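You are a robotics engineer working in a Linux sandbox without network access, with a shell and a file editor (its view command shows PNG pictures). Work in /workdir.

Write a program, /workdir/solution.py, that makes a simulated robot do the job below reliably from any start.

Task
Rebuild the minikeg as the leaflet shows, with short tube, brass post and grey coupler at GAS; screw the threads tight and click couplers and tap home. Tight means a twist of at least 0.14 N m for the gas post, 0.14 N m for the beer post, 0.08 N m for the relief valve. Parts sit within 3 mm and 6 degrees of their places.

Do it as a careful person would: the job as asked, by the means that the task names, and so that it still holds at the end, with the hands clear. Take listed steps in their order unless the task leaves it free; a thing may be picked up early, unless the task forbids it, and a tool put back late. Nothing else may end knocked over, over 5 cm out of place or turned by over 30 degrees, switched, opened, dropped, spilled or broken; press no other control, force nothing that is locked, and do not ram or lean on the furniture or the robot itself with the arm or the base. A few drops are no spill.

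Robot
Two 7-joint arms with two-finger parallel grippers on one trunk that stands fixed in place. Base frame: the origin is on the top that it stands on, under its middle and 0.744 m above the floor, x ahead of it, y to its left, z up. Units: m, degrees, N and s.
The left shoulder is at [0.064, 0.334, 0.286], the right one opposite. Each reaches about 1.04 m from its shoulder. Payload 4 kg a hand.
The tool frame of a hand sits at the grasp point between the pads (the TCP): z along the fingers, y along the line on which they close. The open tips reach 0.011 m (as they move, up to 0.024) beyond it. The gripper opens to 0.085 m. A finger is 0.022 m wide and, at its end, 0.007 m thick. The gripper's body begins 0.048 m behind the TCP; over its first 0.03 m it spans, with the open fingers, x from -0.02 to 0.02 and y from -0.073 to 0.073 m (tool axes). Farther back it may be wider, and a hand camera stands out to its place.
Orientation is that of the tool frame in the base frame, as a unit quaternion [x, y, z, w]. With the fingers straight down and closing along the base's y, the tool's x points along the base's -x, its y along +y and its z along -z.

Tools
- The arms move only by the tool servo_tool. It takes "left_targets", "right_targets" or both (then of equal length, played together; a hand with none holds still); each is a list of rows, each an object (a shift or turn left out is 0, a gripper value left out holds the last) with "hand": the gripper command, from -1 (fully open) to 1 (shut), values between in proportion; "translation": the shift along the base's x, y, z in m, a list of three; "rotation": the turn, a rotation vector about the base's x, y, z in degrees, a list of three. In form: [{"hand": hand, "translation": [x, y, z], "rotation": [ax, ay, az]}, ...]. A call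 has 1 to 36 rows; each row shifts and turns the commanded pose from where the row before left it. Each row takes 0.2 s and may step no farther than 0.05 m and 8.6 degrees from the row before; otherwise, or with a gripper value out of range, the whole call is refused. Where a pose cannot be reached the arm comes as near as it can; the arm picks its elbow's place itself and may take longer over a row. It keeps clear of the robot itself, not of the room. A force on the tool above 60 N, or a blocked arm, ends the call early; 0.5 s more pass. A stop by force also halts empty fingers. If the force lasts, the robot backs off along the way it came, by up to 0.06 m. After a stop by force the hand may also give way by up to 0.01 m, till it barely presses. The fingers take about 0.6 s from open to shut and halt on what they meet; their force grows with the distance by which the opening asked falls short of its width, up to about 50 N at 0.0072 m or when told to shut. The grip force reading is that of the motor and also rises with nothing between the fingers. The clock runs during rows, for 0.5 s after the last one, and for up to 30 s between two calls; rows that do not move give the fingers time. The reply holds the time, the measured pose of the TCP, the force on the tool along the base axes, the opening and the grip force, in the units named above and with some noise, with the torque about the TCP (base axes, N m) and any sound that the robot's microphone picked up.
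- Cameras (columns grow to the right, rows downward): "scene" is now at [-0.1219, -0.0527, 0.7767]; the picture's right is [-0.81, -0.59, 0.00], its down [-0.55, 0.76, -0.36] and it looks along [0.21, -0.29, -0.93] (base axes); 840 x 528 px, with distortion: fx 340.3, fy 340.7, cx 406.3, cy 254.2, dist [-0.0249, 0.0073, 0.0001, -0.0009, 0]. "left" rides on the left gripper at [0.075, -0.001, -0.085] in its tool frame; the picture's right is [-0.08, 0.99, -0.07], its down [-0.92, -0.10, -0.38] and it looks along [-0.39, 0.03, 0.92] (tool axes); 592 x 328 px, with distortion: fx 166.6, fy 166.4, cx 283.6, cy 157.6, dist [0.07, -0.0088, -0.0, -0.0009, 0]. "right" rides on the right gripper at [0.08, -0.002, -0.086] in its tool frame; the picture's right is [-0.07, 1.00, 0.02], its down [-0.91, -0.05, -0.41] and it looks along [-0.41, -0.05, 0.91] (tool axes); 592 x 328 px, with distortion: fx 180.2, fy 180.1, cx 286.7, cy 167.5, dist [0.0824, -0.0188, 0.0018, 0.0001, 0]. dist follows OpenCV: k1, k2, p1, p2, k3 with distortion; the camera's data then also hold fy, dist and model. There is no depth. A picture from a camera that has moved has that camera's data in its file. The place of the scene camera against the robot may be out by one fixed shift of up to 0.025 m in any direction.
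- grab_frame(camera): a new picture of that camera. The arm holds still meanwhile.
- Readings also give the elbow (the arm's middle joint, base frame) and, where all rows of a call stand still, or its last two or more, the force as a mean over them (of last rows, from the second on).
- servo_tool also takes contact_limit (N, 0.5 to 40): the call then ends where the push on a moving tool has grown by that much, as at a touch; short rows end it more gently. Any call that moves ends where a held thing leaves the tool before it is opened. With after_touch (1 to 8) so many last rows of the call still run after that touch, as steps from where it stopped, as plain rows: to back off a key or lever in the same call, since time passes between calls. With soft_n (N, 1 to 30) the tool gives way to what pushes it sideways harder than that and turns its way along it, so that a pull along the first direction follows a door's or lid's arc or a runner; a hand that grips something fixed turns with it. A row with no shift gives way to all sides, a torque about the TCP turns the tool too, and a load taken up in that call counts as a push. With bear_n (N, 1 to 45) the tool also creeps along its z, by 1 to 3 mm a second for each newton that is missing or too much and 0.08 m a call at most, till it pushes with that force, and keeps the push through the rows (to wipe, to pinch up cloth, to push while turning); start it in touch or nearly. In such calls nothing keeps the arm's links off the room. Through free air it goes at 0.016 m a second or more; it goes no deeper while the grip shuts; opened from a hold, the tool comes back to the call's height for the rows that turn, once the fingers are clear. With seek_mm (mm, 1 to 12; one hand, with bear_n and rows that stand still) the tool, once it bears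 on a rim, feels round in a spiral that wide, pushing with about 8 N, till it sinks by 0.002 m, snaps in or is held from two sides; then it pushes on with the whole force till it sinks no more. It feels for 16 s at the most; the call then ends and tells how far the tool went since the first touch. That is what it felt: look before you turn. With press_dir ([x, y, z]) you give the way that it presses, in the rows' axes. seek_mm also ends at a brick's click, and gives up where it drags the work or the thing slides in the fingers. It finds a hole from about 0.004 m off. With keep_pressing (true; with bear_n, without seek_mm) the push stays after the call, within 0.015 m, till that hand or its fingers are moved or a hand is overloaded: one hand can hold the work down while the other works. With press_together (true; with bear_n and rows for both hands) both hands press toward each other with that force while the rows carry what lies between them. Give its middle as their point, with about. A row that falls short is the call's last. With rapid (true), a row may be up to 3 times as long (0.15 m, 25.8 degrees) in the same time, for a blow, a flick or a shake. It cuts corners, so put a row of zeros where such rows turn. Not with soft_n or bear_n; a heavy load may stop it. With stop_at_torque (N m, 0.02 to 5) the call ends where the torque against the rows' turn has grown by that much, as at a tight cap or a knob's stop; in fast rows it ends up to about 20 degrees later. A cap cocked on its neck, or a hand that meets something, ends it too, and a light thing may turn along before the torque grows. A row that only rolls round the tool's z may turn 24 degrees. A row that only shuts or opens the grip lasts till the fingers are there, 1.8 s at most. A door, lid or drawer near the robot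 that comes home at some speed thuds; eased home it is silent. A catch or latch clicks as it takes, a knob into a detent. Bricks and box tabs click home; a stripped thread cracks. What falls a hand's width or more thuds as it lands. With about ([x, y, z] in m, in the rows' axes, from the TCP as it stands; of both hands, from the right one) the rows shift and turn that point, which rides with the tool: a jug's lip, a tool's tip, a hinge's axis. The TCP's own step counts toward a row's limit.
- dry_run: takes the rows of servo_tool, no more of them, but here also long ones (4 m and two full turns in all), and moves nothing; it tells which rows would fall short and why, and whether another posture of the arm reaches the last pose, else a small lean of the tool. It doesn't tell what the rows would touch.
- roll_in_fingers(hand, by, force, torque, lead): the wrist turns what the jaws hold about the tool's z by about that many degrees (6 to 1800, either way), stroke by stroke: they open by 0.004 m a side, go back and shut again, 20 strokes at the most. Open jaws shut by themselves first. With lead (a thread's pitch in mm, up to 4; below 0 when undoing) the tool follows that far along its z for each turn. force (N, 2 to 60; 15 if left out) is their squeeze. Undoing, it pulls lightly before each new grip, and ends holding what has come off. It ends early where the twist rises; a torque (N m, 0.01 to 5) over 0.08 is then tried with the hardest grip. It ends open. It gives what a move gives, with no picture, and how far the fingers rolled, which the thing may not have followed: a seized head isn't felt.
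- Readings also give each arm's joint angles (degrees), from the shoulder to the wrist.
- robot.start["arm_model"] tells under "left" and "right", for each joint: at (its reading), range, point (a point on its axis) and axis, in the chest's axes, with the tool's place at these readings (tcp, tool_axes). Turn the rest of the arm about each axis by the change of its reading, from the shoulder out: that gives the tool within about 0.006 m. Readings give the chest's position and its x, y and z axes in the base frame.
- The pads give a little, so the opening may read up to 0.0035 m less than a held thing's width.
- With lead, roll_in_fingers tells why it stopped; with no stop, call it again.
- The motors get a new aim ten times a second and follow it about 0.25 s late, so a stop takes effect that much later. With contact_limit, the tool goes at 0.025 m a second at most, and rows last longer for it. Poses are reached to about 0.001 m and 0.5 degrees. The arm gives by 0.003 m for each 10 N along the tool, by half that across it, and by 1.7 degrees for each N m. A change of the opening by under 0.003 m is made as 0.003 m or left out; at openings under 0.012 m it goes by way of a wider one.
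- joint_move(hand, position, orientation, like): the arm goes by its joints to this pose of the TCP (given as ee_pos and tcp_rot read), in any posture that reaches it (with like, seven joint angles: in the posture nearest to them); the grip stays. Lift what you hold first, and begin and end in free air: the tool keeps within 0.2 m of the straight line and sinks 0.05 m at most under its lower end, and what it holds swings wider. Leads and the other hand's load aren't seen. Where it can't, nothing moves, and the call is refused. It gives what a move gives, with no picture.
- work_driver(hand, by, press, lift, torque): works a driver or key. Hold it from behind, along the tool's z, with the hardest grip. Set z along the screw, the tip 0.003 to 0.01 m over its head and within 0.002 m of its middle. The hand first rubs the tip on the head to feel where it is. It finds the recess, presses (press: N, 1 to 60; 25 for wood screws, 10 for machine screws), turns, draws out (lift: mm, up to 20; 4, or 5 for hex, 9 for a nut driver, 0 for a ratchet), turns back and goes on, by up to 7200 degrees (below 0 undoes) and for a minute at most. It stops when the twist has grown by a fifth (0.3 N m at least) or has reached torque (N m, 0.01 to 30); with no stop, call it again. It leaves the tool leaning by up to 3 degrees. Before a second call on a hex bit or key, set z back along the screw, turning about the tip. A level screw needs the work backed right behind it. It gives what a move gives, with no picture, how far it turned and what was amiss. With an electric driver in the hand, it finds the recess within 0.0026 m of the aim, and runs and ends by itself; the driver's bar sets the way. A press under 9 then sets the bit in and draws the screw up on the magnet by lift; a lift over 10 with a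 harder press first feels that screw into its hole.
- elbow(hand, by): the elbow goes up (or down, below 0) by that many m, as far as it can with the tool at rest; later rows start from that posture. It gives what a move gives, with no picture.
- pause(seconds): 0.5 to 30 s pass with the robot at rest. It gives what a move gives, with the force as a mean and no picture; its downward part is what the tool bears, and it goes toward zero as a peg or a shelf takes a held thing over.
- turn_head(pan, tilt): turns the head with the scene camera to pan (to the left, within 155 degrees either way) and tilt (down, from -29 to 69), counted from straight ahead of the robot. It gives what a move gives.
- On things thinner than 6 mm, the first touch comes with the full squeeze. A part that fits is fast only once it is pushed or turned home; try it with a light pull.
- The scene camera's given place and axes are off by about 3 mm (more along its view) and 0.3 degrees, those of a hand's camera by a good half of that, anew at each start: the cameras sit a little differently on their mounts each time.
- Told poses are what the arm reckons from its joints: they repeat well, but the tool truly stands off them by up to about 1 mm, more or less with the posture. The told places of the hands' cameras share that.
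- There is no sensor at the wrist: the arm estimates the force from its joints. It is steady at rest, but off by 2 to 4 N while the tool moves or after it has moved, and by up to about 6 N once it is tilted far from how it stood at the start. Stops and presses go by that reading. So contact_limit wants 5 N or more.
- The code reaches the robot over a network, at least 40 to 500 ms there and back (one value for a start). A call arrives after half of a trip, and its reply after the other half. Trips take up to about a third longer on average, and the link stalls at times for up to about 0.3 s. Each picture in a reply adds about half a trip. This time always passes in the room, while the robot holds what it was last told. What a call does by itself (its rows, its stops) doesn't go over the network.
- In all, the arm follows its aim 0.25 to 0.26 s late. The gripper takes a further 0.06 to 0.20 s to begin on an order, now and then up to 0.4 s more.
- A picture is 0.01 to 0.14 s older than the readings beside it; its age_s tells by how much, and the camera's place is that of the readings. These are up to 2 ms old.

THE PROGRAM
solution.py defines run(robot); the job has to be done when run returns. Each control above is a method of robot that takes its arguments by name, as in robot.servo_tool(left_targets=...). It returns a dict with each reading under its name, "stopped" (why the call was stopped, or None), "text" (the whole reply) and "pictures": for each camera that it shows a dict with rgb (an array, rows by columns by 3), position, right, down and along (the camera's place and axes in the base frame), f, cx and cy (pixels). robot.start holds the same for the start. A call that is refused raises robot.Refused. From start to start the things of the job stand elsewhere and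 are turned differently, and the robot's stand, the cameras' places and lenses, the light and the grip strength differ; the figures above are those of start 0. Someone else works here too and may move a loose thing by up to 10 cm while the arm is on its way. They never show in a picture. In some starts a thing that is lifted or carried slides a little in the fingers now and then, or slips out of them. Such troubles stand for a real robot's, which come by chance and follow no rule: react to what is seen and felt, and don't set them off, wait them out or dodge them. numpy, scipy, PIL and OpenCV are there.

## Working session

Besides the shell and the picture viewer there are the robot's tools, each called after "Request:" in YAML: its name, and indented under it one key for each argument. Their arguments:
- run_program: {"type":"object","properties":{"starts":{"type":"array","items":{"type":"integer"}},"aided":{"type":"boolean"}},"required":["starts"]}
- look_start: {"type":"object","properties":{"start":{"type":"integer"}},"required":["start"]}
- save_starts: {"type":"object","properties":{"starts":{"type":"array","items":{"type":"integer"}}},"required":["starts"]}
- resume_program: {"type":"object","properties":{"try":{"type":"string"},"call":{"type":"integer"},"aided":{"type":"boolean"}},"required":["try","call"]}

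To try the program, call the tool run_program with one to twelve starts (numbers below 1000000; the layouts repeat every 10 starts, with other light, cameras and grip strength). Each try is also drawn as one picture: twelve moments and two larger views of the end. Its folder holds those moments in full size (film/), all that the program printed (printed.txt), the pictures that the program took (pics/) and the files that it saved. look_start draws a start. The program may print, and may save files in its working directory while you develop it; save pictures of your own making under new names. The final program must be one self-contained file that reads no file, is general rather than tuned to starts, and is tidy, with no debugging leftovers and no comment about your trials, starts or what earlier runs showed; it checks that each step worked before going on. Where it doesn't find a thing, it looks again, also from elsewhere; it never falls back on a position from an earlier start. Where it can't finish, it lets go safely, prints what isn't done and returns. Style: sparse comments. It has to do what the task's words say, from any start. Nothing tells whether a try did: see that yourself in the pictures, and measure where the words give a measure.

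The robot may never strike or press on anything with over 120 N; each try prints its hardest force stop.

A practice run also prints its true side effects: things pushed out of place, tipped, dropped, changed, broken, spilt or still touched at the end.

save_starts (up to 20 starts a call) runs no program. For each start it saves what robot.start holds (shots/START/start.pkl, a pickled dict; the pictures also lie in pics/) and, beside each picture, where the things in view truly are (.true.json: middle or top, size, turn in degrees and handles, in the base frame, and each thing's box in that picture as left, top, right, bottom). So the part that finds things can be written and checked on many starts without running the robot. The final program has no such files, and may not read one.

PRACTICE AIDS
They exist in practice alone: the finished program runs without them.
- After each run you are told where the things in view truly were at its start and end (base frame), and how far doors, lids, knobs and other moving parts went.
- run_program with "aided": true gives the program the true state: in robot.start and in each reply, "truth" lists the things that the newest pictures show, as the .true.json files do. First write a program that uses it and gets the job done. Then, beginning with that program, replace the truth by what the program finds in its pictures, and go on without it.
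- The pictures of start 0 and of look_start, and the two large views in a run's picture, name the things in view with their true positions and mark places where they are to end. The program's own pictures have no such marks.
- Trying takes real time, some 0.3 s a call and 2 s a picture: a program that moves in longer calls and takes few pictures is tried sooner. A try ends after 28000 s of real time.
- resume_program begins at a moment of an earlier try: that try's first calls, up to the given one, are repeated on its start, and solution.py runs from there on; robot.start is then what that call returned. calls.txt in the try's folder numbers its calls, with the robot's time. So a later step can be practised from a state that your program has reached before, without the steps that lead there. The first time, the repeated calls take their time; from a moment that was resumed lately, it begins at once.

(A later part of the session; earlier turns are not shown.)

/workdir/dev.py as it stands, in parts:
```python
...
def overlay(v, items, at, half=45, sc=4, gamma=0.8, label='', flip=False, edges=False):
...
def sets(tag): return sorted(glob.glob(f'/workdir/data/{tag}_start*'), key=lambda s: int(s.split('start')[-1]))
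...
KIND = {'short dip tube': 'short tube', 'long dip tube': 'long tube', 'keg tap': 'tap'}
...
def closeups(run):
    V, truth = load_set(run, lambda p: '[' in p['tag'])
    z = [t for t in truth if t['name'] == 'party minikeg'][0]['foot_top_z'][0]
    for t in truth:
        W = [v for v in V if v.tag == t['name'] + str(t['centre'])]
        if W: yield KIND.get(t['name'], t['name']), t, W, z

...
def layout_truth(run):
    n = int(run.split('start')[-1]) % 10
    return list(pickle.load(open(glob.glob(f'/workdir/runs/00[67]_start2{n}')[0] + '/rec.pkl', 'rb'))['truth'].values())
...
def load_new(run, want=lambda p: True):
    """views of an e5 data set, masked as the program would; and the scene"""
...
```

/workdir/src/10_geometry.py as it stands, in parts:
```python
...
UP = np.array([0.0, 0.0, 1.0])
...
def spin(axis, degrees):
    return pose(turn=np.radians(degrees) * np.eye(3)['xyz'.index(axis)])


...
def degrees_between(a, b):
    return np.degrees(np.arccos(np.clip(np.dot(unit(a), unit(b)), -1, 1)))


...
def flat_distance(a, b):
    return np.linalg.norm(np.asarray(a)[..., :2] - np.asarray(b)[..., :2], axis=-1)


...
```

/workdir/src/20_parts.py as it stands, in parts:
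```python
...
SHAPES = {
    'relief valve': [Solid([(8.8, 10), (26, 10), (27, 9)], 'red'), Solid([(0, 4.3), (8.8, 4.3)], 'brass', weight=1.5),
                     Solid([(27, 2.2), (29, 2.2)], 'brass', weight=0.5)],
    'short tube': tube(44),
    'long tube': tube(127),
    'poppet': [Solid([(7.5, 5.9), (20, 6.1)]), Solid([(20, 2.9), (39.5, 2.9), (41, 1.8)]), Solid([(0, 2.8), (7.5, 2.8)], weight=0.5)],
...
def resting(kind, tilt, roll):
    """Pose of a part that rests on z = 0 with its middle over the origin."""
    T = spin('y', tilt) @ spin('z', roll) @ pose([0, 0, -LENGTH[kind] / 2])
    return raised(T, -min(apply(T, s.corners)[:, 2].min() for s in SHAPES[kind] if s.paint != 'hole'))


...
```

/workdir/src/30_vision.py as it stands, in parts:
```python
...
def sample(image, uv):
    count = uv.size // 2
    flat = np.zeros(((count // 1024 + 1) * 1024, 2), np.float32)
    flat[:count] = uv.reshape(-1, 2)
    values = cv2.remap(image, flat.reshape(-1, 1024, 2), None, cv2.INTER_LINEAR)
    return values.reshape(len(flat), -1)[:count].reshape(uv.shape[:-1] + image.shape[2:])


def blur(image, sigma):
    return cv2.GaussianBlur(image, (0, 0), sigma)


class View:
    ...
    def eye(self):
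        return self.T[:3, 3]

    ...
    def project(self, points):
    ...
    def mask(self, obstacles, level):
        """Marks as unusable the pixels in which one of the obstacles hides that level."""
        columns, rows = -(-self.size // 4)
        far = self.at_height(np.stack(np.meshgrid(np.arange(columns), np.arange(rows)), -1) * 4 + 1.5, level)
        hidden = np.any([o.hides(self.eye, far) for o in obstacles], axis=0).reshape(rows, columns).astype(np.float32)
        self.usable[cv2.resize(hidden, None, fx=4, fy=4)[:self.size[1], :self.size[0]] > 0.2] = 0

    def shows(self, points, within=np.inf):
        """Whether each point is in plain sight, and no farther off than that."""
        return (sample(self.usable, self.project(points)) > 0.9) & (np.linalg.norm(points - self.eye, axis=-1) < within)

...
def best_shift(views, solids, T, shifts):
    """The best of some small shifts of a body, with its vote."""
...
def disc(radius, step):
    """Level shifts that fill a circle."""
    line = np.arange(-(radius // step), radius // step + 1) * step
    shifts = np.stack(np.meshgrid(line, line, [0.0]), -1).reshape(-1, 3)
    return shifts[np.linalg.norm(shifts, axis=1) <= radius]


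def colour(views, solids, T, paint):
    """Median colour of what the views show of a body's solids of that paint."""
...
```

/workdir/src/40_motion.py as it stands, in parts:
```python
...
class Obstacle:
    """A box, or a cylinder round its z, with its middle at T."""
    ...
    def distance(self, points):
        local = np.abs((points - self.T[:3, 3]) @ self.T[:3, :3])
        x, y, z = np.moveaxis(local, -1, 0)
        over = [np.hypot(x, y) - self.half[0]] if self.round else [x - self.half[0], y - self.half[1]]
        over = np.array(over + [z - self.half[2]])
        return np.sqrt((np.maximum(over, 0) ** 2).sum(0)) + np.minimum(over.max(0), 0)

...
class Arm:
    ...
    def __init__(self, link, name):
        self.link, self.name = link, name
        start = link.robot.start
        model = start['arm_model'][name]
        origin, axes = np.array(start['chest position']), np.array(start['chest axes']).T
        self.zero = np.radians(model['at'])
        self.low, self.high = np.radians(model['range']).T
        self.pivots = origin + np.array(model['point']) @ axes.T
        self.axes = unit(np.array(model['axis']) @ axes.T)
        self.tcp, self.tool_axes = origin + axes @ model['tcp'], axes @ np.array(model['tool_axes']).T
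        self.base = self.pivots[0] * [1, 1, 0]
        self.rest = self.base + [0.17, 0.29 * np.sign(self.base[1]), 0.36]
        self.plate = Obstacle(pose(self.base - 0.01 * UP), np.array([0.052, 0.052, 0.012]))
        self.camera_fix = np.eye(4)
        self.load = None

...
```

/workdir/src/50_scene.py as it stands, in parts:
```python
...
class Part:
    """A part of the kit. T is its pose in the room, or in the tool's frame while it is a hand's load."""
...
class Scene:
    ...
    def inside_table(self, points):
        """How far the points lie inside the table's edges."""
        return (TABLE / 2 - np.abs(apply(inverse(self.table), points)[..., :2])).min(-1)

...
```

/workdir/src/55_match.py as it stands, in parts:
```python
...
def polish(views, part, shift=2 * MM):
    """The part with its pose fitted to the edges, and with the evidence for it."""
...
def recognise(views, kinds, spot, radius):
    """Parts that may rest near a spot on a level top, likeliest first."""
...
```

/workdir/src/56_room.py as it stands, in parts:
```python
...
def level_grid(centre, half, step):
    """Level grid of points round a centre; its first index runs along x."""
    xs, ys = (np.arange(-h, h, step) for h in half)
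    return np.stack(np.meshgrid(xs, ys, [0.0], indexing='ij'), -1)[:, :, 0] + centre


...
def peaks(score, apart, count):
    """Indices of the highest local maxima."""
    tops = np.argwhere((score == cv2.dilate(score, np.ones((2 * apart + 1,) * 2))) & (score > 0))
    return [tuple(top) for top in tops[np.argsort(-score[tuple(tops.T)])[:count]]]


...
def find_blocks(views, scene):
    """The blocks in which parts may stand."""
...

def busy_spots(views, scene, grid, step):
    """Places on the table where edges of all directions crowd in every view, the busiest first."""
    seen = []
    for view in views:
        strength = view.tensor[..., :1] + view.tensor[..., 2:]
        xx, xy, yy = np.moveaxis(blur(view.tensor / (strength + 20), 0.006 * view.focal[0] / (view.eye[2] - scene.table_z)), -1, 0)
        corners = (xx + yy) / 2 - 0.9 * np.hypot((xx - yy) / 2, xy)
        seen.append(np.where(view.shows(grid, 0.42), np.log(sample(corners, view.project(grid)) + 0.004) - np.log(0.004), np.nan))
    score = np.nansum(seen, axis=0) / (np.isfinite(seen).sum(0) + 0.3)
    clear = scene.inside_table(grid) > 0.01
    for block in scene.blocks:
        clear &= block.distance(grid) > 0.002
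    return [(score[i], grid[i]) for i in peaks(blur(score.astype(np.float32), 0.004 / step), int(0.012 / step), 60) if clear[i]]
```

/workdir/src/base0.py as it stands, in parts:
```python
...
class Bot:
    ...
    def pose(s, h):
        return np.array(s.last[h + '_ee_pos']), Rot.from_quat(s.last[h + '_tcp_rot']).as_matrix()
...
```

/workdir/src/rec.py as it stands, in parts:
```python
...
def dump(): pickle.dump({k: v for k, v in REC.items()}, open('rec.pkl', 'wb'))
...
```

View /workdir/v/a.png

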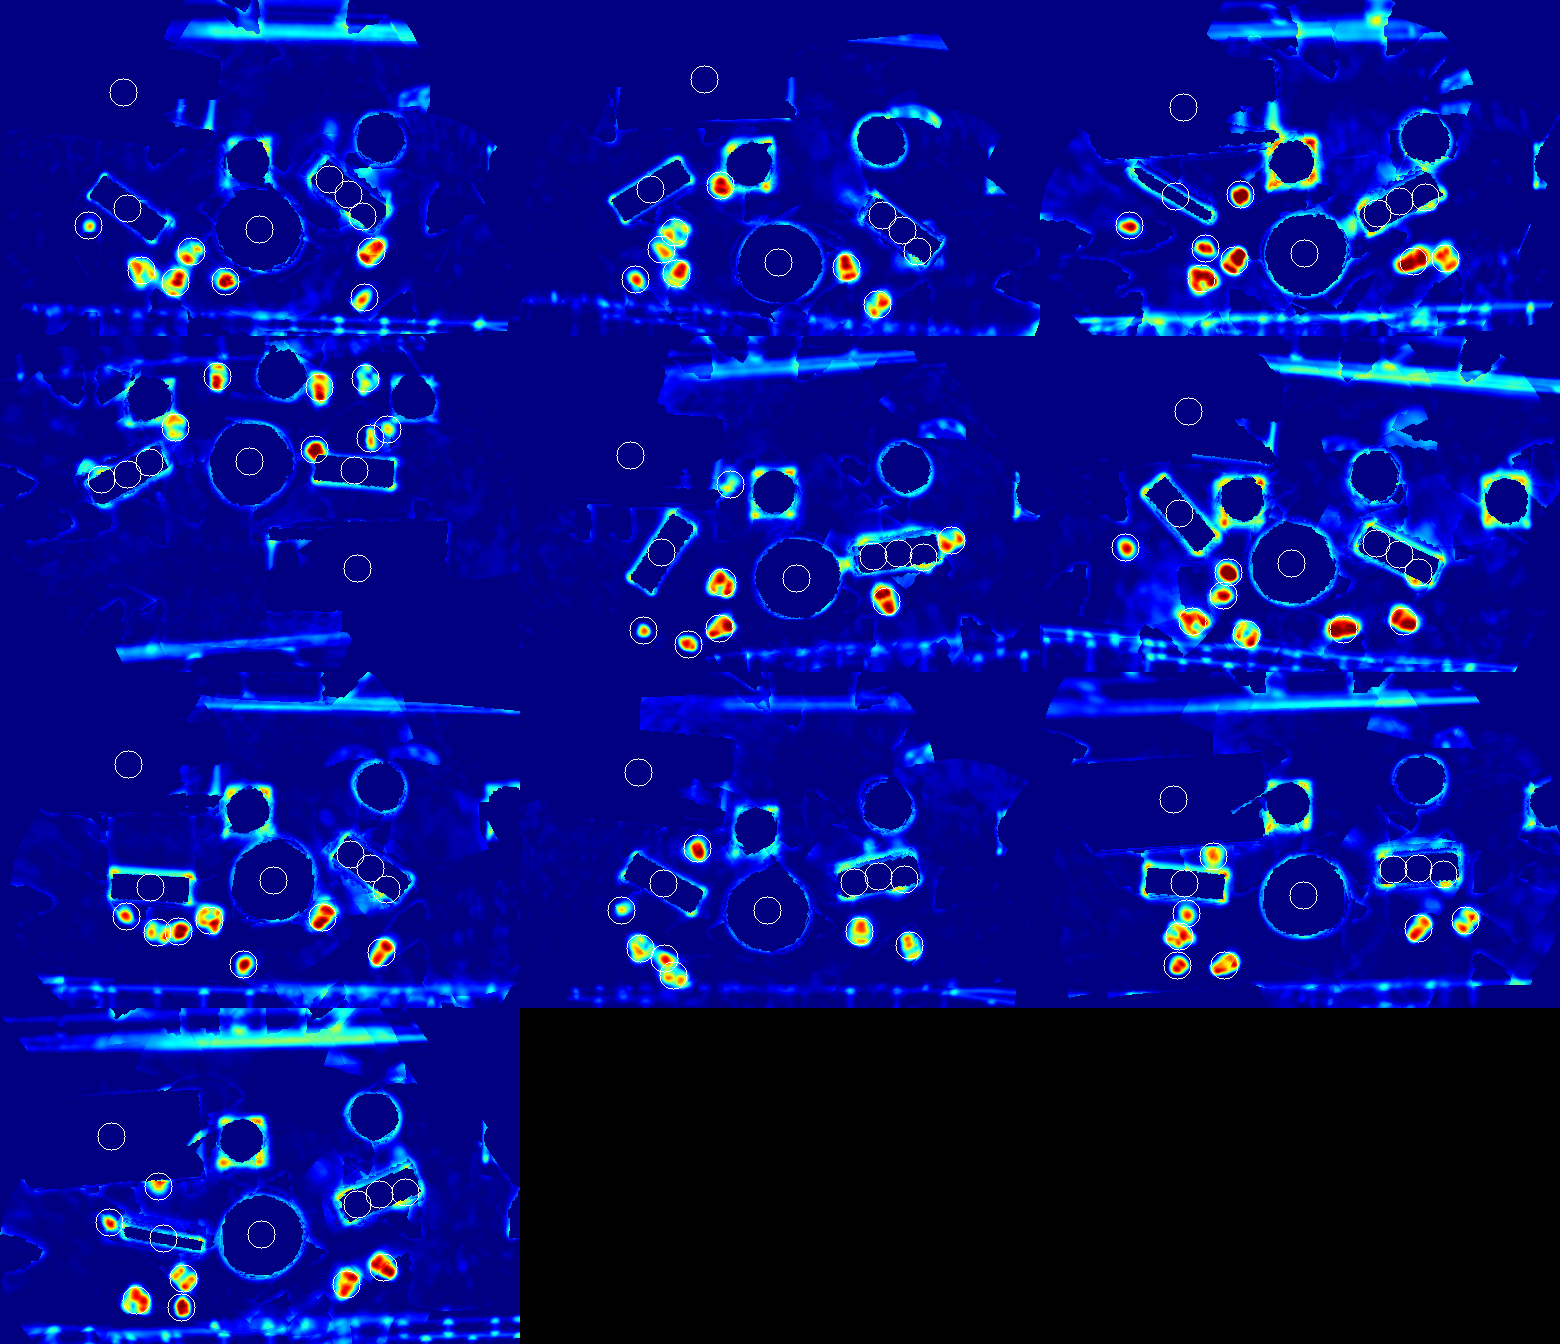

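```bash
cd /workdir; python3 - <<'E'
p='src/56_room.py'; s=open(p).read()
s=s[:s.index('def busy_spots')]+'''def busy_spots(views, scene, fixtures):
    """Places on the table, off the fixtures, where edges of all directions crowd in every view; the busiest first."""
    step = 0.003
    grid = level_grid([*scene.table[:2, 3], scene.table_z + 0.015], (0.8, 0.8), step)
    total, count = np.zeros((2,) + grid.shape[:2], np.float32)
    clear = (scene.inside_table(grid) > 0.008) & np.all([o.distance(grid) > 0.008 for o in fixtures], 0)
    for view in views:
        seen = clear.copy()
        seen[clear] = view.shows(grid[clear], 0.42)
        if seen.any():
            strength = view.tensor[..., :1] + view.tensor[..., 2:]
            width = 0.008 * view.focal[0] / (view.eye[2] - scene.table_z)
            xx, xy, yy = sample(blur(view.tensor / (strength + 150), width), view.project(grid[seen])).T
            corners = (xx + yy) / 2 - 0.8 * np.hypot((xx - yy) / 2, xy) + 0.004
            total[seen] += np.log(np.maximum(corners / np.median(corners), 1))
            count += seen
    score = blur(total / (count + 1), 0.008 / step)
    return [(score[i], grid[i] - 0.015 * UP) for i in peaks(score, 5, 40) if score[i] > 0.3]
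'''
open(p,'w').write(s)
p='src/40_motion.py'; s=open(p).read()
s=s.replace("self.plate = Obstacle(pose(self.base - 0.01 * UP), np.array([0.052, 0.052, 0.012]))","self.plate = Obstacle(pose(self.base), np.array([0.054, 0.054, 0.02]))")
open(p,'w').write(s)
E
cat > t17.py <<'E'
from dev import *
import time
for run in sets('016')[int(sys.argv[1])::2]:
    V, scene = load_new(run, lambda p: p['tag'] in ('keg', 'survey')); truth = layout_truth(run)
    scene.blocks = find_blocks(V, scene); t1 = time.time(); pickle.dump([(b.T, b.half) for b in scene.blocks], open(run + '/blocks.pkl', 'wb'))
    for v in V: v.mask(scene.blocks, scene.table_z)
    S = busy_spots(V, scene, scene.blocks + [v.arm.plate for v in V])
    parts = [t for t in truth if 'block' not in t['name'] and t['name'] not in ('leaflet', 'party minikeg')]
    print(run[-2:], ' '.join('%s%.0f:%.2f' % (lambda t: (t['name'].replace(' ', '')[:5] if flat_distance(t['centre'], p) < 0.035 else '??', flat_distance(t['centre'], p) * 1000, s))(min(parts, key=lambda t: flat_distance(t['centre'], p))) for s, p in S[:22]), round(time.time() - t1, 1))
E
(python3 t17.py 0 > o1.txt & python3 t17.py 1 > o2.txt; wait); cat o1.txt o2.txt; cat t7.py
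```

```text
30 relie3:2.05 beerp8:1.99 gaspo18:1.88 gaspo20:1.88 beerc19:1.67 gasco14:1.65 short9:1.54 poppe2:1.15 ??465:0.90 ??442:0.90 ??373:0.90 ??406:0.88 ??386:0.85 ??407:0.81 ??72:0.80 ??379:0.79 ??323:0.69 kegta32:0.66 ??301:0.63 ??73:0.60 ??120:0.55 ??88:0.55 0.5
32 gaspo11:2.54 relie4:2.47 beerp15:2.36 beerp17:2.27 gasco20:2.16 gasco9:2.16 short3:1.91 poppe2:1.89 beerc13:1.81 ??72:1.08 ??447:1.06 ??193:1.05 ??433:0.98 ??78:0.97 ??49:0.96 ??66:0.87 kegta27:0.86 ??150:0.81 ??405:0.77 ??74:0.75 ??443:0.74 ??240:0.71 0.5
34 gaspo22:2.13 beerp19:2.08 gaspo14:2.03 gasco12:1.94 beerc18:1.74 relie4:1.71 beerc17:1.51 poppe0:1.33 ??73:1.15 short7:1.14 ??53:1.00 ??338:0.83 kegta26:0.82 ??66:0.79 ??286:0.69 ??428:0.67 ??399:0.67 ??292:0.63 ??304:0.63 ??280:0.60 ??148:0.58 ??163:0.57 0.5
36 relie4:2.17 gaspo10:2.08 poppe3:1.96 beerp20:1.94 gasco12:1.86 beerp13:1.78 short5:1.61 beerc19:1.54 beerc16:1.39 kegta31:0.74 ??383:0.72 ??384:0.72 ??460:0.66 ??330:0.66 ??420:0.64 ??391:0.62 ??449:0.61 ??286:0.60 ??69:0.59 ??125:0.59 ??234:0.57 ??551:0.57 0.6
38 relie3:1.83 gasco10:1.83 beerp13:1.81 gaspo12:1.73 gaspo21:1.67 short5:1.65 beerc16:1.58 poppe3:1.58 beerc17:1.57 ??53:0.97 ??423:0.95 kegta28:0.93 ??433:0.78 ??441:0.77 ??421:0.77 ??443:0.75 ??395:0.74 ??161:0.73 ??155:0.72 ??81:0.70 ??377:0.62 ??62:0.62 0.6
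31 gaspo11:2.02 beerp10:1.98 relie7:1.91 beerc13:1.75 poppe3:1.65 short9:1.55 gasco14:1.48 gasco25:1.17 ??272:0.99 kegta29:0.81 ??270:0.74 ??260:0.69 ??347:0.67 ??216:0.60 ??58:0.52 ??83:0.51 ??327:0.49 ??166:0.49 ??129:0.45 ??57:0.45 ??237:0.44 ??442:0.44 0.5
33 relie4:2.13 gaspo16:1.96 beerp14:1.89 poppe3:1.31 beerc17:1.28 beerc15:1.27 short2:1.23 gasco14:1.20 ??49:0.91 ??442:0.80 ??260:0.71 ??105:0.58 ??472:0.57 ??471:0.50 ??82:0.47 ??484:0.47 ??504:0.47 ??65:0.46 ??71:0.44 ??468:0.42 ??159:0.42 ??98:0.40 0.6
35 relie0:2.61 beerp18:2.32 gaspo10:2.27 beerp13:2.27 short3:1.96 gasco11:1.95 poppe1:1.83 beerc17:1.81 gasco24:1.81 kegta27:1.18 ??431:1.12 ??436:1.05 ??423:1.00 ??513:0.94 ??443:0.94 ??483:0.92 ??479:0.91 ??460:0.90 ??113:0.86 ??602:0.84 ??552:0.79 ??578:0.75 0.5
37 relie6:2.04 beerp12:1.73 poppe2:1.72 gaspo12:1.50 gasco9:1.47 beerc19:1.42 beerc11:1.42 short3:1.16 ??50:0.85 ??55:0.83 kegta31:0.74 ??75:0.68 ??327:0.65 ??92:0.55 ??311:0.55 ??163:0.51 ??410:0.49 ??447:0.47 ??437:0.47 ??384:0.46 ??119:0.46 ??438:0.45 0.5
39 relie5:2.10 gaspo8:2.06 beerp20:1.91 gasco13:1.88 beerp10:1.84 poppe3:1.61 beerc14:1.58 short3:1.46 beerc18:1.43 ??417:1.11 ??431:1.11 ??457:1.09 ??445:1.09 ??397:1.07 ??421:1.05 ??391:1.04 ??377:1.01 ??395:0.96 ??54:0.84 ??166:0.76 kegta30:0.75 ??158:0.71 0.6
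from dev import *
import time
L=[];out=[]
rng=np.random.default_rng(0)
for run in [SETS[int(a)] for a in sys.argv[1:]]:
    for kind,t,W,z in closeups(run):
        c=np.array(t['centre']); inblock=t['tilt']<10 and t['foot_top_z'][0]>z+.002
        t0=time.time()
        spot=np.array([*(c[:2]+rng.uniform(-.008,.008,2)),t['foot_top_z'][0] if inblock else z])
        if inblock: continue
        G=recognise(W,[k for k in SHAPES if k!='gas post'],spot,.02); g=G[0]
        oth=[h for h in G if h.kind!=g.kind or degrees_between(h.T[:3,2],g.T[:3,2])>30]
        print(run[-2:],f'{kind:13s} -> {g.kind:13s} share {g.share:.2f} ev {g.evidence:4.0f} off',(g.middle-c)*1000,'tilt %.0f/%d'%(degrees_between(g.T[:3,2],UP),t['tilt']),'next',[(h.kind,round(h.share,2),round(h.evidence)) for h in oth[:2]],colour(W,SHAPES[g.kind],g.T,SHAPES[g.kind][0].paint).round(),'%.1fs'%(time.time()-t0))
        L+=[overlay(v,[(SHAPES[g.kind],g.T)],c,40,2.2,.8,g.kind,flip=True) for v in W]; out.append((run,kind,g))
cv2.imwrite('v/a.png',grid(L,7))
```

```bash
cd /workdir; cat >> dev.py <<'E'
def load_closeups(run):
    V, scene = load_new(run, lambda p: '[' in p['tag']); scene.blocks = [Obstacle(*b) for b in pickle.load(open(run + '/blocks.pkl', 'rb'))]
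    for t in layout_truth(run):
        W = [v for v in V if v.tag == t['name'] + str(t['centre'])]
        if W and 'block' not in t['name']: yield KIND.get(t['name'], t['name']), t, W, scene
E
cat > t7.py <<'E'
from dev import *
import time
L=[];out=[]
rng=np.random.default_rng(0)
for run in sets('016')[int(sys.argv[1])::2]:
    for kind,t,W,scene in load_closeups(run):
        z=scene.table_z
        c=np.array(t['centre']); inblock=t['tilt']<10 and t['foot_top_z'][0]>z+.002
        t0=time.time()
        spot=np.array([*(c[:2]+rng.uniform(-.012,.012,2)),z])
        if inblock: continue
        for v in W: v.mask(scene.blocks, z+.015)
        G=recognise(W,[k for k in SHAPES if k!='gas post'],spot,.028); g=G[0]
        oth=[h for h in G if h.kind!=g.kind or degrees_between(h.T[:3,2],g.T[:3,2])>30 or (g.kind=='gas coupler' and degrees_between(h.T[:3,0],g.T[:3,0])>30)]
        bg=np.median(np.vstack([sample(v.rgb,v.project(spot+disc(.06,.01))) for v in W]),axis=0)
        print(run[-2:],f'{kind:12s} {g.kind:12s} {g.share:.2f} {g.evidence:4.0f}',((g.middle-c)*1000).round(),'%.0f/%d'%(degrees_between(g.T[:3,2],UP),t['tilt']),[(h.kind,round(float(h.share),2),round(h.evidence)) for h in oth[:1]],colour(W,SHAPES[g.kind],g.T,SHAPES[g.kind][0].paint).round(),bg.round(),[round(float(np.linalg.norm(v.eye-c)),2) for v in W],'%.1fs'%(time.time()-t0))
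        L+=[overlay(v,[(SHAPES[g.kind],g.T)],c,40,1.7,.8,run[-2:]+g.kind,flip=True) for v in W]; out.append((run,kind,g.kind,g.T))
cv2.imwrite(f'v/a{sys.argv[1]}.png',grid(L,14)); pickle.dump(out,open(f'fits{sys.argv[1]}.pkl','wb'))
E
(python3 t7.py 0 > o1.txt & python3 t7.py 1 > o2.txt; wait); cat o1.txt o2.txt | sort -k2,3
```

```text
30 beer coupler beer coupler 0.62  147 [-0.  0. -1.] 94/94 [('gas coupler', 0.5, 115)] [44. 46. 43.] [102.  87.  69.] [0.15, 0.15] 4.2s
31 beer coupler beer coupler 0.65  190 [-0. -0. -0.] 94/94 [('gas coupler', 0.53, 151)] [59. 56. 51.] [125. 105.  80.] [0.14, 0.14] 5.6s
32 beer coupler beer coupler 0.77  222 [ 0. -0. -0.] 94/94 [('gas coupler', 0.58, 161)] [48. 46. 43.] [139. 115.  77.] [0.15, 0.15] 4.1s
33 beer coupler beer coupler 0.61  142 [ 1.  1. -1.] 94/94 [('gas coupler', 0.5, 104)] [25. 24. 23.] [85. 73. 57.] [0.22, 0.18] 4.4s
34 beer coupler beer coupler 0.61  156 [ 0. -0.  0.] 94/94 [('gas coupler', 0.48, 116)] [48. 41. 38.] [122.  85.  72.] [0.15, 0.15] 4.0s
35 beer coupler beer coupler 0.68  173 [-0.  1. -1.] 94/94 [('gas coupler', 0.57, 142)] [52. 50. 48.] [142. 120. 104.] [0.14, 0.14] 3.6s
36 beer coupler beer coupler 0.64  169 [-1.  1.  2.] 94/94 [('gas coupler', 0.53, 132)] [44. 40. 40.] [119.  79.  76.] [0.15, 0.15] 5.5s
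37 beer coupler beer coupler 0.63  160 [-0. -0.  1.] 94/94 [('gas coupler', 0.5, 120)] [55. 40. 33.] [115.  76.  53.] [0.15, 0.15] 4.9s
38 beer coupler beer coupler 0.73  299 [ 0.  1. -0.] 94/94 [('gas coupler', 0.56, 238)] [57. 43. 38.] [139.  91.  78.] [0.15, 0.15] 9.3s
39 beer coupler beer coupler 0.72  274 [-1.  0. -0.] 94/94 [('gas coupler', 0.56, 220)] [34. 35. 32.] [101.  89.  76.] [0.15, 0.15] 8.4s
30 beer post    beer post    0.63  152 [ 0. -0. -0.] 90/90 [('beer post', 0.43, 61)] [84. 82. 69.] [104.  91.  76.] [0.15, 0.15] 4.1s
31 beer post    beer post    0.60  193 [-0.  0.  1.] 90/90 [('short tube', 0.41, 44)] [96. 90. 81.] [118.  98.  74.] [0.14, 0.14] 6.2s
32 beer post    beer post    0.59  142 [ 1. -0. -0.] 90/90 [('beer post', 0.48, 90)] [128. 120. 107.] [131. 110.  76.] [0.15, 0.15] 3.8s
33 beer post    poppet       0.16  -35 [-38.   2.  -7.] 90/90 [('poppet', 0.16, -36)] [155. 136. 110.] [140. 124.  99.] [0.14, 0.14] 7.3s
34 beer post    beer post    0.54  123 [ 0. -1. -1.] 90/90 [('relief valve', 0.23, -22)] [130. 109.  99.] [136.  95.  82.] [0.15, 0.15] 3.9s
35 beer post    beer post    0.53  115 [-2.  0. -1.] 90/90 [('beer post', 0.4, 50)] [136. 130. 121.] [157. 131. 115.] [0.14, 0.14] 3.7s
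36 beer post    beer post    0.58  162 [-1. -1.  2.] 90/90 [('beer coupler', 0.34, 25)] [130. 117. 114.] [145.  99.  95.] [0.15, 0.15] 5.4s
37 beer post    beer post    0.61  203 [ 0. -0. -0.] 90/90 [('short tube', 0.41, 41)] [88. 76. 74.] [108.  84.  69.] [0.14, 0.15] 6.7s
38 beer post    poppet       0.04  -71 [-38.  11.   8.] 0/90 [('short tube', 0.12, -76)] [112.  70.  59.] [139.  88.  75.] [0.15, 0.15] 12.1s
39 beer post    beer post    0.54  173 [-0. -1.  0.] 90/90 [('relief valve', 0.3, 0)] [187. 192. 184.] [127. 115. 100.] [0.15, 0.15] 10.1s
30 gas coupler  gas coupler  0.69  240 [8. 5. 2.] 94/93 [('beer coupler', 0.64, 164)] [119. 124. 117.] [102.  88.  71.] [0.15, 0.15] 4.5s
31 gas coupler  gas coupler  0.65  246 [3. 9. 3.] 94/93 [('beer coupler', 0.69, 213)] [139. 134. 123.] [105.  87.  66.] [0.14, 0.14] 6.8s
32 gas coupler  gas coupler  0.77  323 [8. 6. 3.] 94/93 [('beer coupler', 0.74, 252)] [148. 144. 149.] [124. 100.  71.] [0.14, 0.14] 5.9s
33 gas coupler  gas coupler  0.63  198 [-7.  6.  2.] 94/93 [('beer coupler', 0.59, 126)] [116. 112.  98.] [117.  99.  70.] [0.15, 0.15] 4.3s
34 gas coupler  gas coupler  0.66  231 [ 9. -2.  2.] 94/93 [('beer coupler', 0.66, 191)] [163. 144. 138.] [131.  91.  78.] [0.15, 0.15] 4.6s
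35 gas coupler  gas coupler  0.69  207 [6. 9. 2.] 94/93 [('beer coupler', 0.73, 180)] [215. 216. 215.] [162. 134. 117.] [0.14, 0.14] 3.8s
36 gas coupler  beer coupler 0.67  167 [-11.  -0.   5.] 94/93 [('gas coupler', 0.57, 149)] [157. 148. 152.] [134.  90.  87.] [0.15, 0.15] 5.7s
37 gas coupler  gas coupler  0.61  220 [-8.  5.  4.] 94/93 [('beer coupler', 0.48, 103)] [137. 108.  90.] [121.  80.  59.] [0.15, 0.15] 4.4s
38 gas coupler  gas coupler  0.35   41 [-5. -6.  4.] 94/93 [('beer coupler', 0.35, 32)] [143. 115. 106.] [111.  70.  60.] [0.15, 0.15] 14.4s
39 gas coupler  gas coupler  0.74  343 [ 9. -1.  3.] 94/93 [('beer coupler', 0.71, 246)] [ 99. 104.  96.] [110.  99.  88.] [0.15, 0.15] 8.3s
30 gas post     beer post    0.60  155 [-1.  0.  0.] 90/90 [('beer coupler', 0.34, 22)] [75. 58. 16.] [102.  88.  70.] [0.15, 0.15] 3.9s
31 gas post     beer post    0.73  274 [-1. -0.  1.] 90/90 [('beer post', 0.39, 54)] [68. 43. 12.] [113.  94.  70.] [0.14, 0.14] 6.7s
32 gas post     beer post    0.77  281 [ 0.  0. -0.] 90/90 [('beer post', 0.4, 57)] [88. 58. 25.] [115.  91.  64.] [0.14, 0.14] 5.9s
33 gas post     beer post    0.65  157 [-0.  0. -0.] 90/90 [('beer coupler', 0.38, 33)] [85. 60. 20.] [112.  92.  61.] [0.18, 0.15] 4.0s
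34 gas post     beer post    0.70  185 [ 0. -1. -1.] 90/90 [('beer post', 0.42, 60)] [119.  77.  38.] [130.  89.  76.] [0.15, 0.15] 4.6s
35 gas post     beer post    0.77  218 [-0.  0. -1.] 90/90 [('beer post', 0.48, 89)] [145. 116.  58.] [170. 140. 122.] [0.14, 0.14] 3.8s
36 gas post     poppet       0.03  -39 [-20. -32.  10.] 0/90 [('short tube', 0.04, -50)] [96. 64. 61.] [123.  81.  77.] [0.15, 0.15] 5.3s
37 gas post     beer post    0.73  243 [-0.  1.  0.] 90/90 [('relief valve', 0.35, 19)] [80. 55. 24.] [106.  81.  65.] [0.15, 0.15] 6.5s
38 gas post     beer post    0.74  276 [ 0. -0. -0.] 90/90 [('beer post', 0.43, 86)] [118.  73.  31.] [119.  75.  62.] [0.15, 0.15] 8.0s
39 gas post     beer post    0.71  277 [-1. -1.  0.] 90/90 [('relief valve', 0.3, 0)] [101.  71.  28.] [121. 107.  92.] [0.15, 0.15] 8.7s
36 long tube    long tube    0.63   28 [ 1. -3. -2.] 0/0 [('short tube', 0.71, 22)] [100.  73.  61.] [116.  72.  48.] [0.19, 0.18] 2.7s
30 poppet       poppet       0.65   61 [ 0. -0. -1.] 0/0 [('poppet', 0.33, 6)] [78. 70. 56.] [97. 84. 68.] [0.15, 0.15] 4.4s
31 poppet       poppet       0.52   47 [-0. -0.  0.] 0/0 [('short tube', 0.3, 1)] [87. 74. 60.] [107.  88.  66.] [0.14, 0.14] 4.9s
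32 poppet       poppet       0.76   93 [ 1. -0.  0.] 0/0 [('short tube', 0.34, 11)] [78. 60. 54.] [120.  96.  70.] [0.15, 0.14] 5.3s
33 poppet       poppet       0.39   22 [ 1.  3. -0.] 90/90 [('poppet', 0.38, 17)] [92. 81. 61.] [132. 109.  75.] [0.15, 0.15] 4.6s
34 poppet       poppet       0.51   37 [ 1. -0. -1.] 0/0 [('short tube', 0.3, -1)] [116.  90.  77.] [143. 100.  86.] [0.15, 0.15] 4.1s
35 poppet       poppet       0.66   63 [-0. -0. -0.] 0/0 [('short tube', 0.36, 13)] [120. 109. 103.] [148. 123. 108.] [0.14, 0.14] 3.9s
36 poppet       poppet       0.61   63 [-2.  1.  2.] 0/0 [('short tube', 0.31, 2)] [99. 79. 78.] [132.  87.  83.] [0.15, 0.15] 4.6s
37 poppet       poppet       0.53   45 [0. 0. 1.] 0/0 [('short tube', 0.3, -1)] [102.  72.  55.] [115.  74.  51.] [0.15, 0.15] 4.0s
38 poppet       poppet       0.50   49 [ 1. -1.  0.] 0/0 [('short tube', 0.28, -5)] [90. 61. 49.] [108.  68.  57.] [0.15, 0.15] 8.1s
39 poppet       poppet       0.65   82 [-0. -0. -1.] 0/0 [('poppet', 0.31, 1)] [92. 88. 76.] [99. 88. 76.] [0.15, 0.15] 6.3s
30 relief valve relief valve 0.57   82 [ 0. -1. -1.] 90/90 [('relief valve', 0.52, 68)] [178.  66.  36.] [112.  94.  75.] [0.15, 0.15] 4.5s
31 relief valve relief valve 0.68   87 [-0.  1.  1.] 90/90 [('relief valve', 0.56, 61)] [146.  36.  31.] [97. 79. 58.] [0.22, 0.22] 2.9s
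32 relief valve relief valve 0.61   84 [ 0.  0. -1.] 90/90 [('relief valve', 0.5, 52)] [164.  49.  48.] [118.  95.  63.] [0.22, 0.15] 4.0s
33 relief valve relief valve 0.66  115 [-1.  1. -1.] 90/90 [('relief valve', 0.5, 58)] [189.  51.  31.] [130. 101.  64.] [0.15, 0.15] 4.5s
34 relief valve relief valve 0.61   95 [-0. -2. -1.] 90/90 [('relief valve', 0.52, 74)] [240.  67.  60.] [148. 102.  88.] [0.15, 0.15] 4.6s
35 relief valve relief valve 0.60   91 [ 1.  1. -0.] 90/90 [('relief valve', 0.55, 83)] [187.  53.  49.] [137. 105.  90.] [0.15, 0.14] 4.5s
36 relief valve relief valve 0.59  106 [-1. -0.  3.] 90/90 [('relief valve', 0.31, 5)] [186.  61.  68.] [126.  83.  79.] [0.15, 0.15] 6.6s
37 relief valve relief valve 0.68  110 [ 1. -0.  0.] 90/90 [('relief valve', 0.54, 68)] [154.  39.  24.] [96. 65. 46.] [0.23, 0.14] 5.9s
38 relief valve relief valve 0.60  111 [2. 0. 1.] 90/90 [('relief valve', 0.51, 86)] [173.  48.  24.] [119.  74.  62.] [0.18, 0.15] 10.3s
39 relief valve relief valve 0.62  125 [-2. -0.  0.] 90/90 [('relief valve', 0.52, 93)] [170.  51.  43.] [111.  95.  82.] [0.15, 0.15] 12.5s
30 short tube   short tube   0.56   68 [ 0.  0. -0.] 0/0 [('poppet', 0.29, -2)] [106. 101.  89.] [126. 107.  85.] [0.15, 0.15] 4.1s
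31 short tube   short tube   0.57   87 [ 1. -1.  1.] 0/0 [('relief valve', 0.28, -7)] [77. 64. 54.] [108.  89.  66.] [0.14, 0.14] 5.9s
32 short tube   short tube   0.74  132 [ 0. -0. -0.] 0/0 [('short tube', 0.34, 12)] [87. 72. 68.] [119.  93.  64.] [0.14, 0.14] 4.7s
33 short tube   short tube   0.64   76 [-0. -0. -0.] 0/0 [('short tube', 0.35, 11)] [90. 80. 64.] [124. 104.  72.] [0.23, 0.15] 3.8s
34 short tube   short tube   0.66   53 [ 1. -1. -1.] 0/0 [('short tube', 0.45, 18)] [102.  81.  69.] [118.  82.  71.] [0.23, 0.3] 2.1s
35 short tube   short tube   0.67   94 [-1.  1. -1.] 0/0 [('relief valve', 0.37, 20)] [111.  99.  91.] [149. 124. 108.] [0.14, 0.14] 3.8s
36 short tube   short tube   0.74  135 [-1.  1.  2.] 0/0 [('short tube', 0.36, 16)] [87. 75. 69.] [116.  75.  72.] [0.15, 0.15] 4.6s
37 short tube   short tube   0.74  122 [0. 1. 0.] 0/0 [('poppet', 0.32, 4)] [142. 109.  91.] [122.  78.  55.] [0.15, 0.15] 4.3s
38 short tube   short tube   0.57   97 [1. 0. 0.] 0/0 [('poppet', 0.27, -7)] [85. 66. 58.] [93. 59. 48.] [0.15, 0.15] 7.8s
39 short tube   short tube   0.70  104 [0. 0. 0.] 0/0 [('poppet', 0.26, -10)] [81. 68. 54.] [105.  91.  79.] [0.15, 0.15] 7.9s
```

```bash
cd /workdir; python3 -c "
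import cv2,numpy as np
cv2.imwrite('v/a.png',np.vstack([cv2.imread('v/a0.png'),cv2.imread('v/a1.png')]))"
```

```text
(no output)
```

View /workdir/v/a.png

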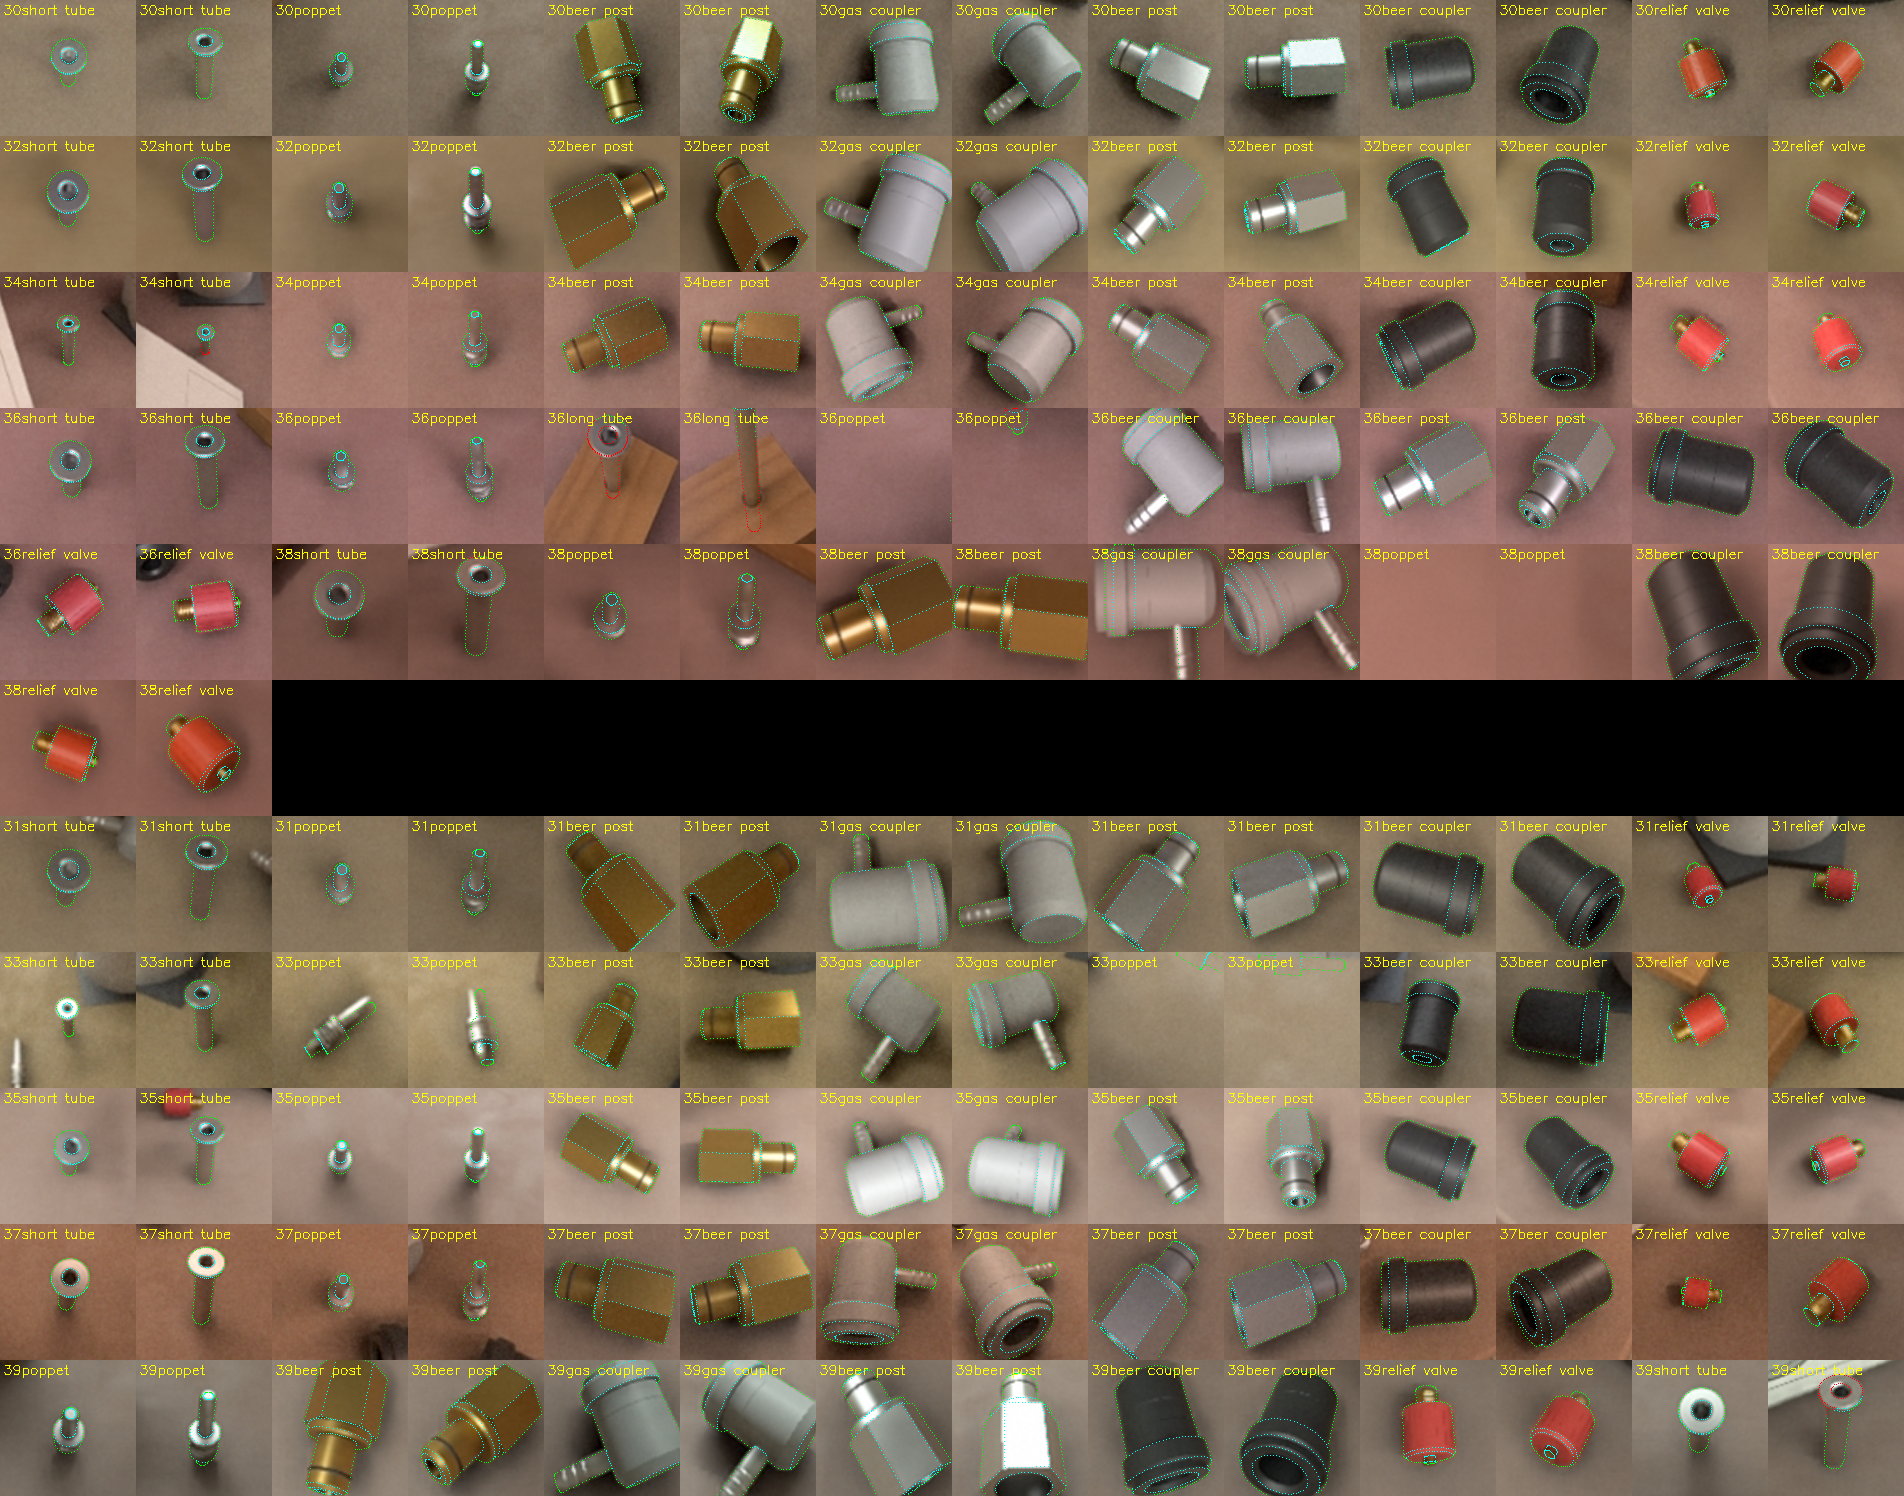

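```bash
cd /workdir; cat > t19.py <<'E'
from dev import *
L=[]
for n,want in ((36,'gas coupler'),(38,'gas coupler'),(33,'poppet'),(35,'gas coupler')):
    run=f'/workdir/data/016_start{n}'
    for kind,t,W,scene in load_closeups(run):
        if kind!=want or t['tilt']<10: continue
        print({k:v for k,v in t.items() if k!='box'}, scene.table_z, [(v.arm.name, v.arm.camera_fix[:3,3]*1000) for v in W])
        c=np.array(t['centre']); spot=np.array([*c[:2],scene.table_z]); res=[]
        for tilt,roll in ([(93.5,r) for r in (73,-73,90,-90,110,-110,135,-135)] if kind!='poppet' else [(90,0),(95,0),(85,0)]):
            tr=[best_shift(W,SHAPES[kind],pose(spot)@spin('z',y)@resting(kind,tilt,roll),disc(.015,.001)) for y in range(0,360,4)]
            v,T=max(tr,key=lambda x:x[0]); p=polish(W,Part(kind,T)); res.append((p.evidence,p)); print('  ',tilt,roll,round(v),round(p.share,2),round(p.evidence),'barb elev',round(90-degrees_between(p.T[:3,0],UP)))
        g=max(res,key=lambda r:r[0])[1]
        L+=[overlay(v,[(SHAPES[g.kind],g.T)],c,55,4,.8,g.kind,flip=True) for v in W]
cv2.imwrite('v/a.png',grid(L,4))
E
python3 t19.py
```

```text
{'name': 'gas coupler', 'centre': [0.337, -0.425, 0.008], 'size': [0.033, 0.052, 0.042], 'yaw': 16.0, 'tilt': 93, 'foot_top_z': [-0.016, 0.032]} -0.0021284954153851167 [('right', array([ 0.37,  1.44, -3.05])), ('right', array([ 0.37,  1.44, -3.05]))]
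   93.5 73 69 0.54 137 barb elev -13
   93.5 -73 107 0.62 213 barb elev -19
   93.5 90 59 0.53 136 barb elev -8
   93.5 -90 96 0.61 204 barb elev -8
   93.5 110 59 0.49 125 barb elev 23
   93.5 -110 90 0.43 84 barb elev 14
   93.5 135 59 0.49 122 barb elev 47
   93.5 -135 77 0.57 157 barb elev 47
{'name': 'gas coupler', 'centre': [0.392, -0.602, 0.01], 'size': [0.033, 0.052, 0.042], 'yaw': 79.0, 'tilt': 93, 'foot_top_z': [-0.014, 0.034]} -0.0022873106556508885 [('right', array([ 0.31,  2.47, -1.2 ])), ('right', array([ 0.31,  2.47, -1.2 ]))]
   93.5 73 74 0.52 165 barb elev -13
   93.5 -73 118 0.54 196 barb elev -4
   93.5 90 67 0.5 158 barb elev 0
   93.5 -90 132 0.56 213 barb elev 5
   93.5 110 56 0.48 146 barb elev 26
   93.5 -110 121 0.55 207 barb elev 13
   93.5 135 57 0.47 139 barb elev 40
   93.5 -135 85 0.51 161 barb elev 39
{'name': 'poppet', 'centre': [0.162, 0.225, 0.005], 'size': [0.012, 0.012, 0.041], 'yaw': 93.0, 'tilt': 90, 'foot_top_z': [-0.002, 0.012]} -0.0014509423629495714 [('right', array([-0.79,  3.4 , -1.19])), ('right', array([-0.79,  3.4 , -1.19]))]
   90 0 54 0.43 31 barb elev -90
   95 0 53 0.34 11 barb elev -85
   85 0 49 0.36 15 barb elev -85
{'name': 'gas coupler', 'centre': [0.364, -0.454, 0.011], 'size': [0.033, 0.052, 0.042], 'yaw': -118.0, 'tilt': 93, 'foot_top_z': [-0.013, 0.035]} -0.002713676791936656 [('right', array([0.26, 3.05, 0.74])), ('right', array([0.26, 3.05, 0.74]))]
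   93.5 73 96 0.5 120 barb elev -15
   93.5 -73 153 0.69 207 barb elev -15
   93.5 90 91 0.5 117 barb elev -4
   93.5 -90 168 0.65 194 barb elev -4
   93.5 110 92 0.52 122 barb elev 25
   93.5 -110 144 0.59 167 barb elev 12
   93.5 135 111 0.58 145 barb elev 48
   93.5 -135 136 0.57 160 barb elev 38
```

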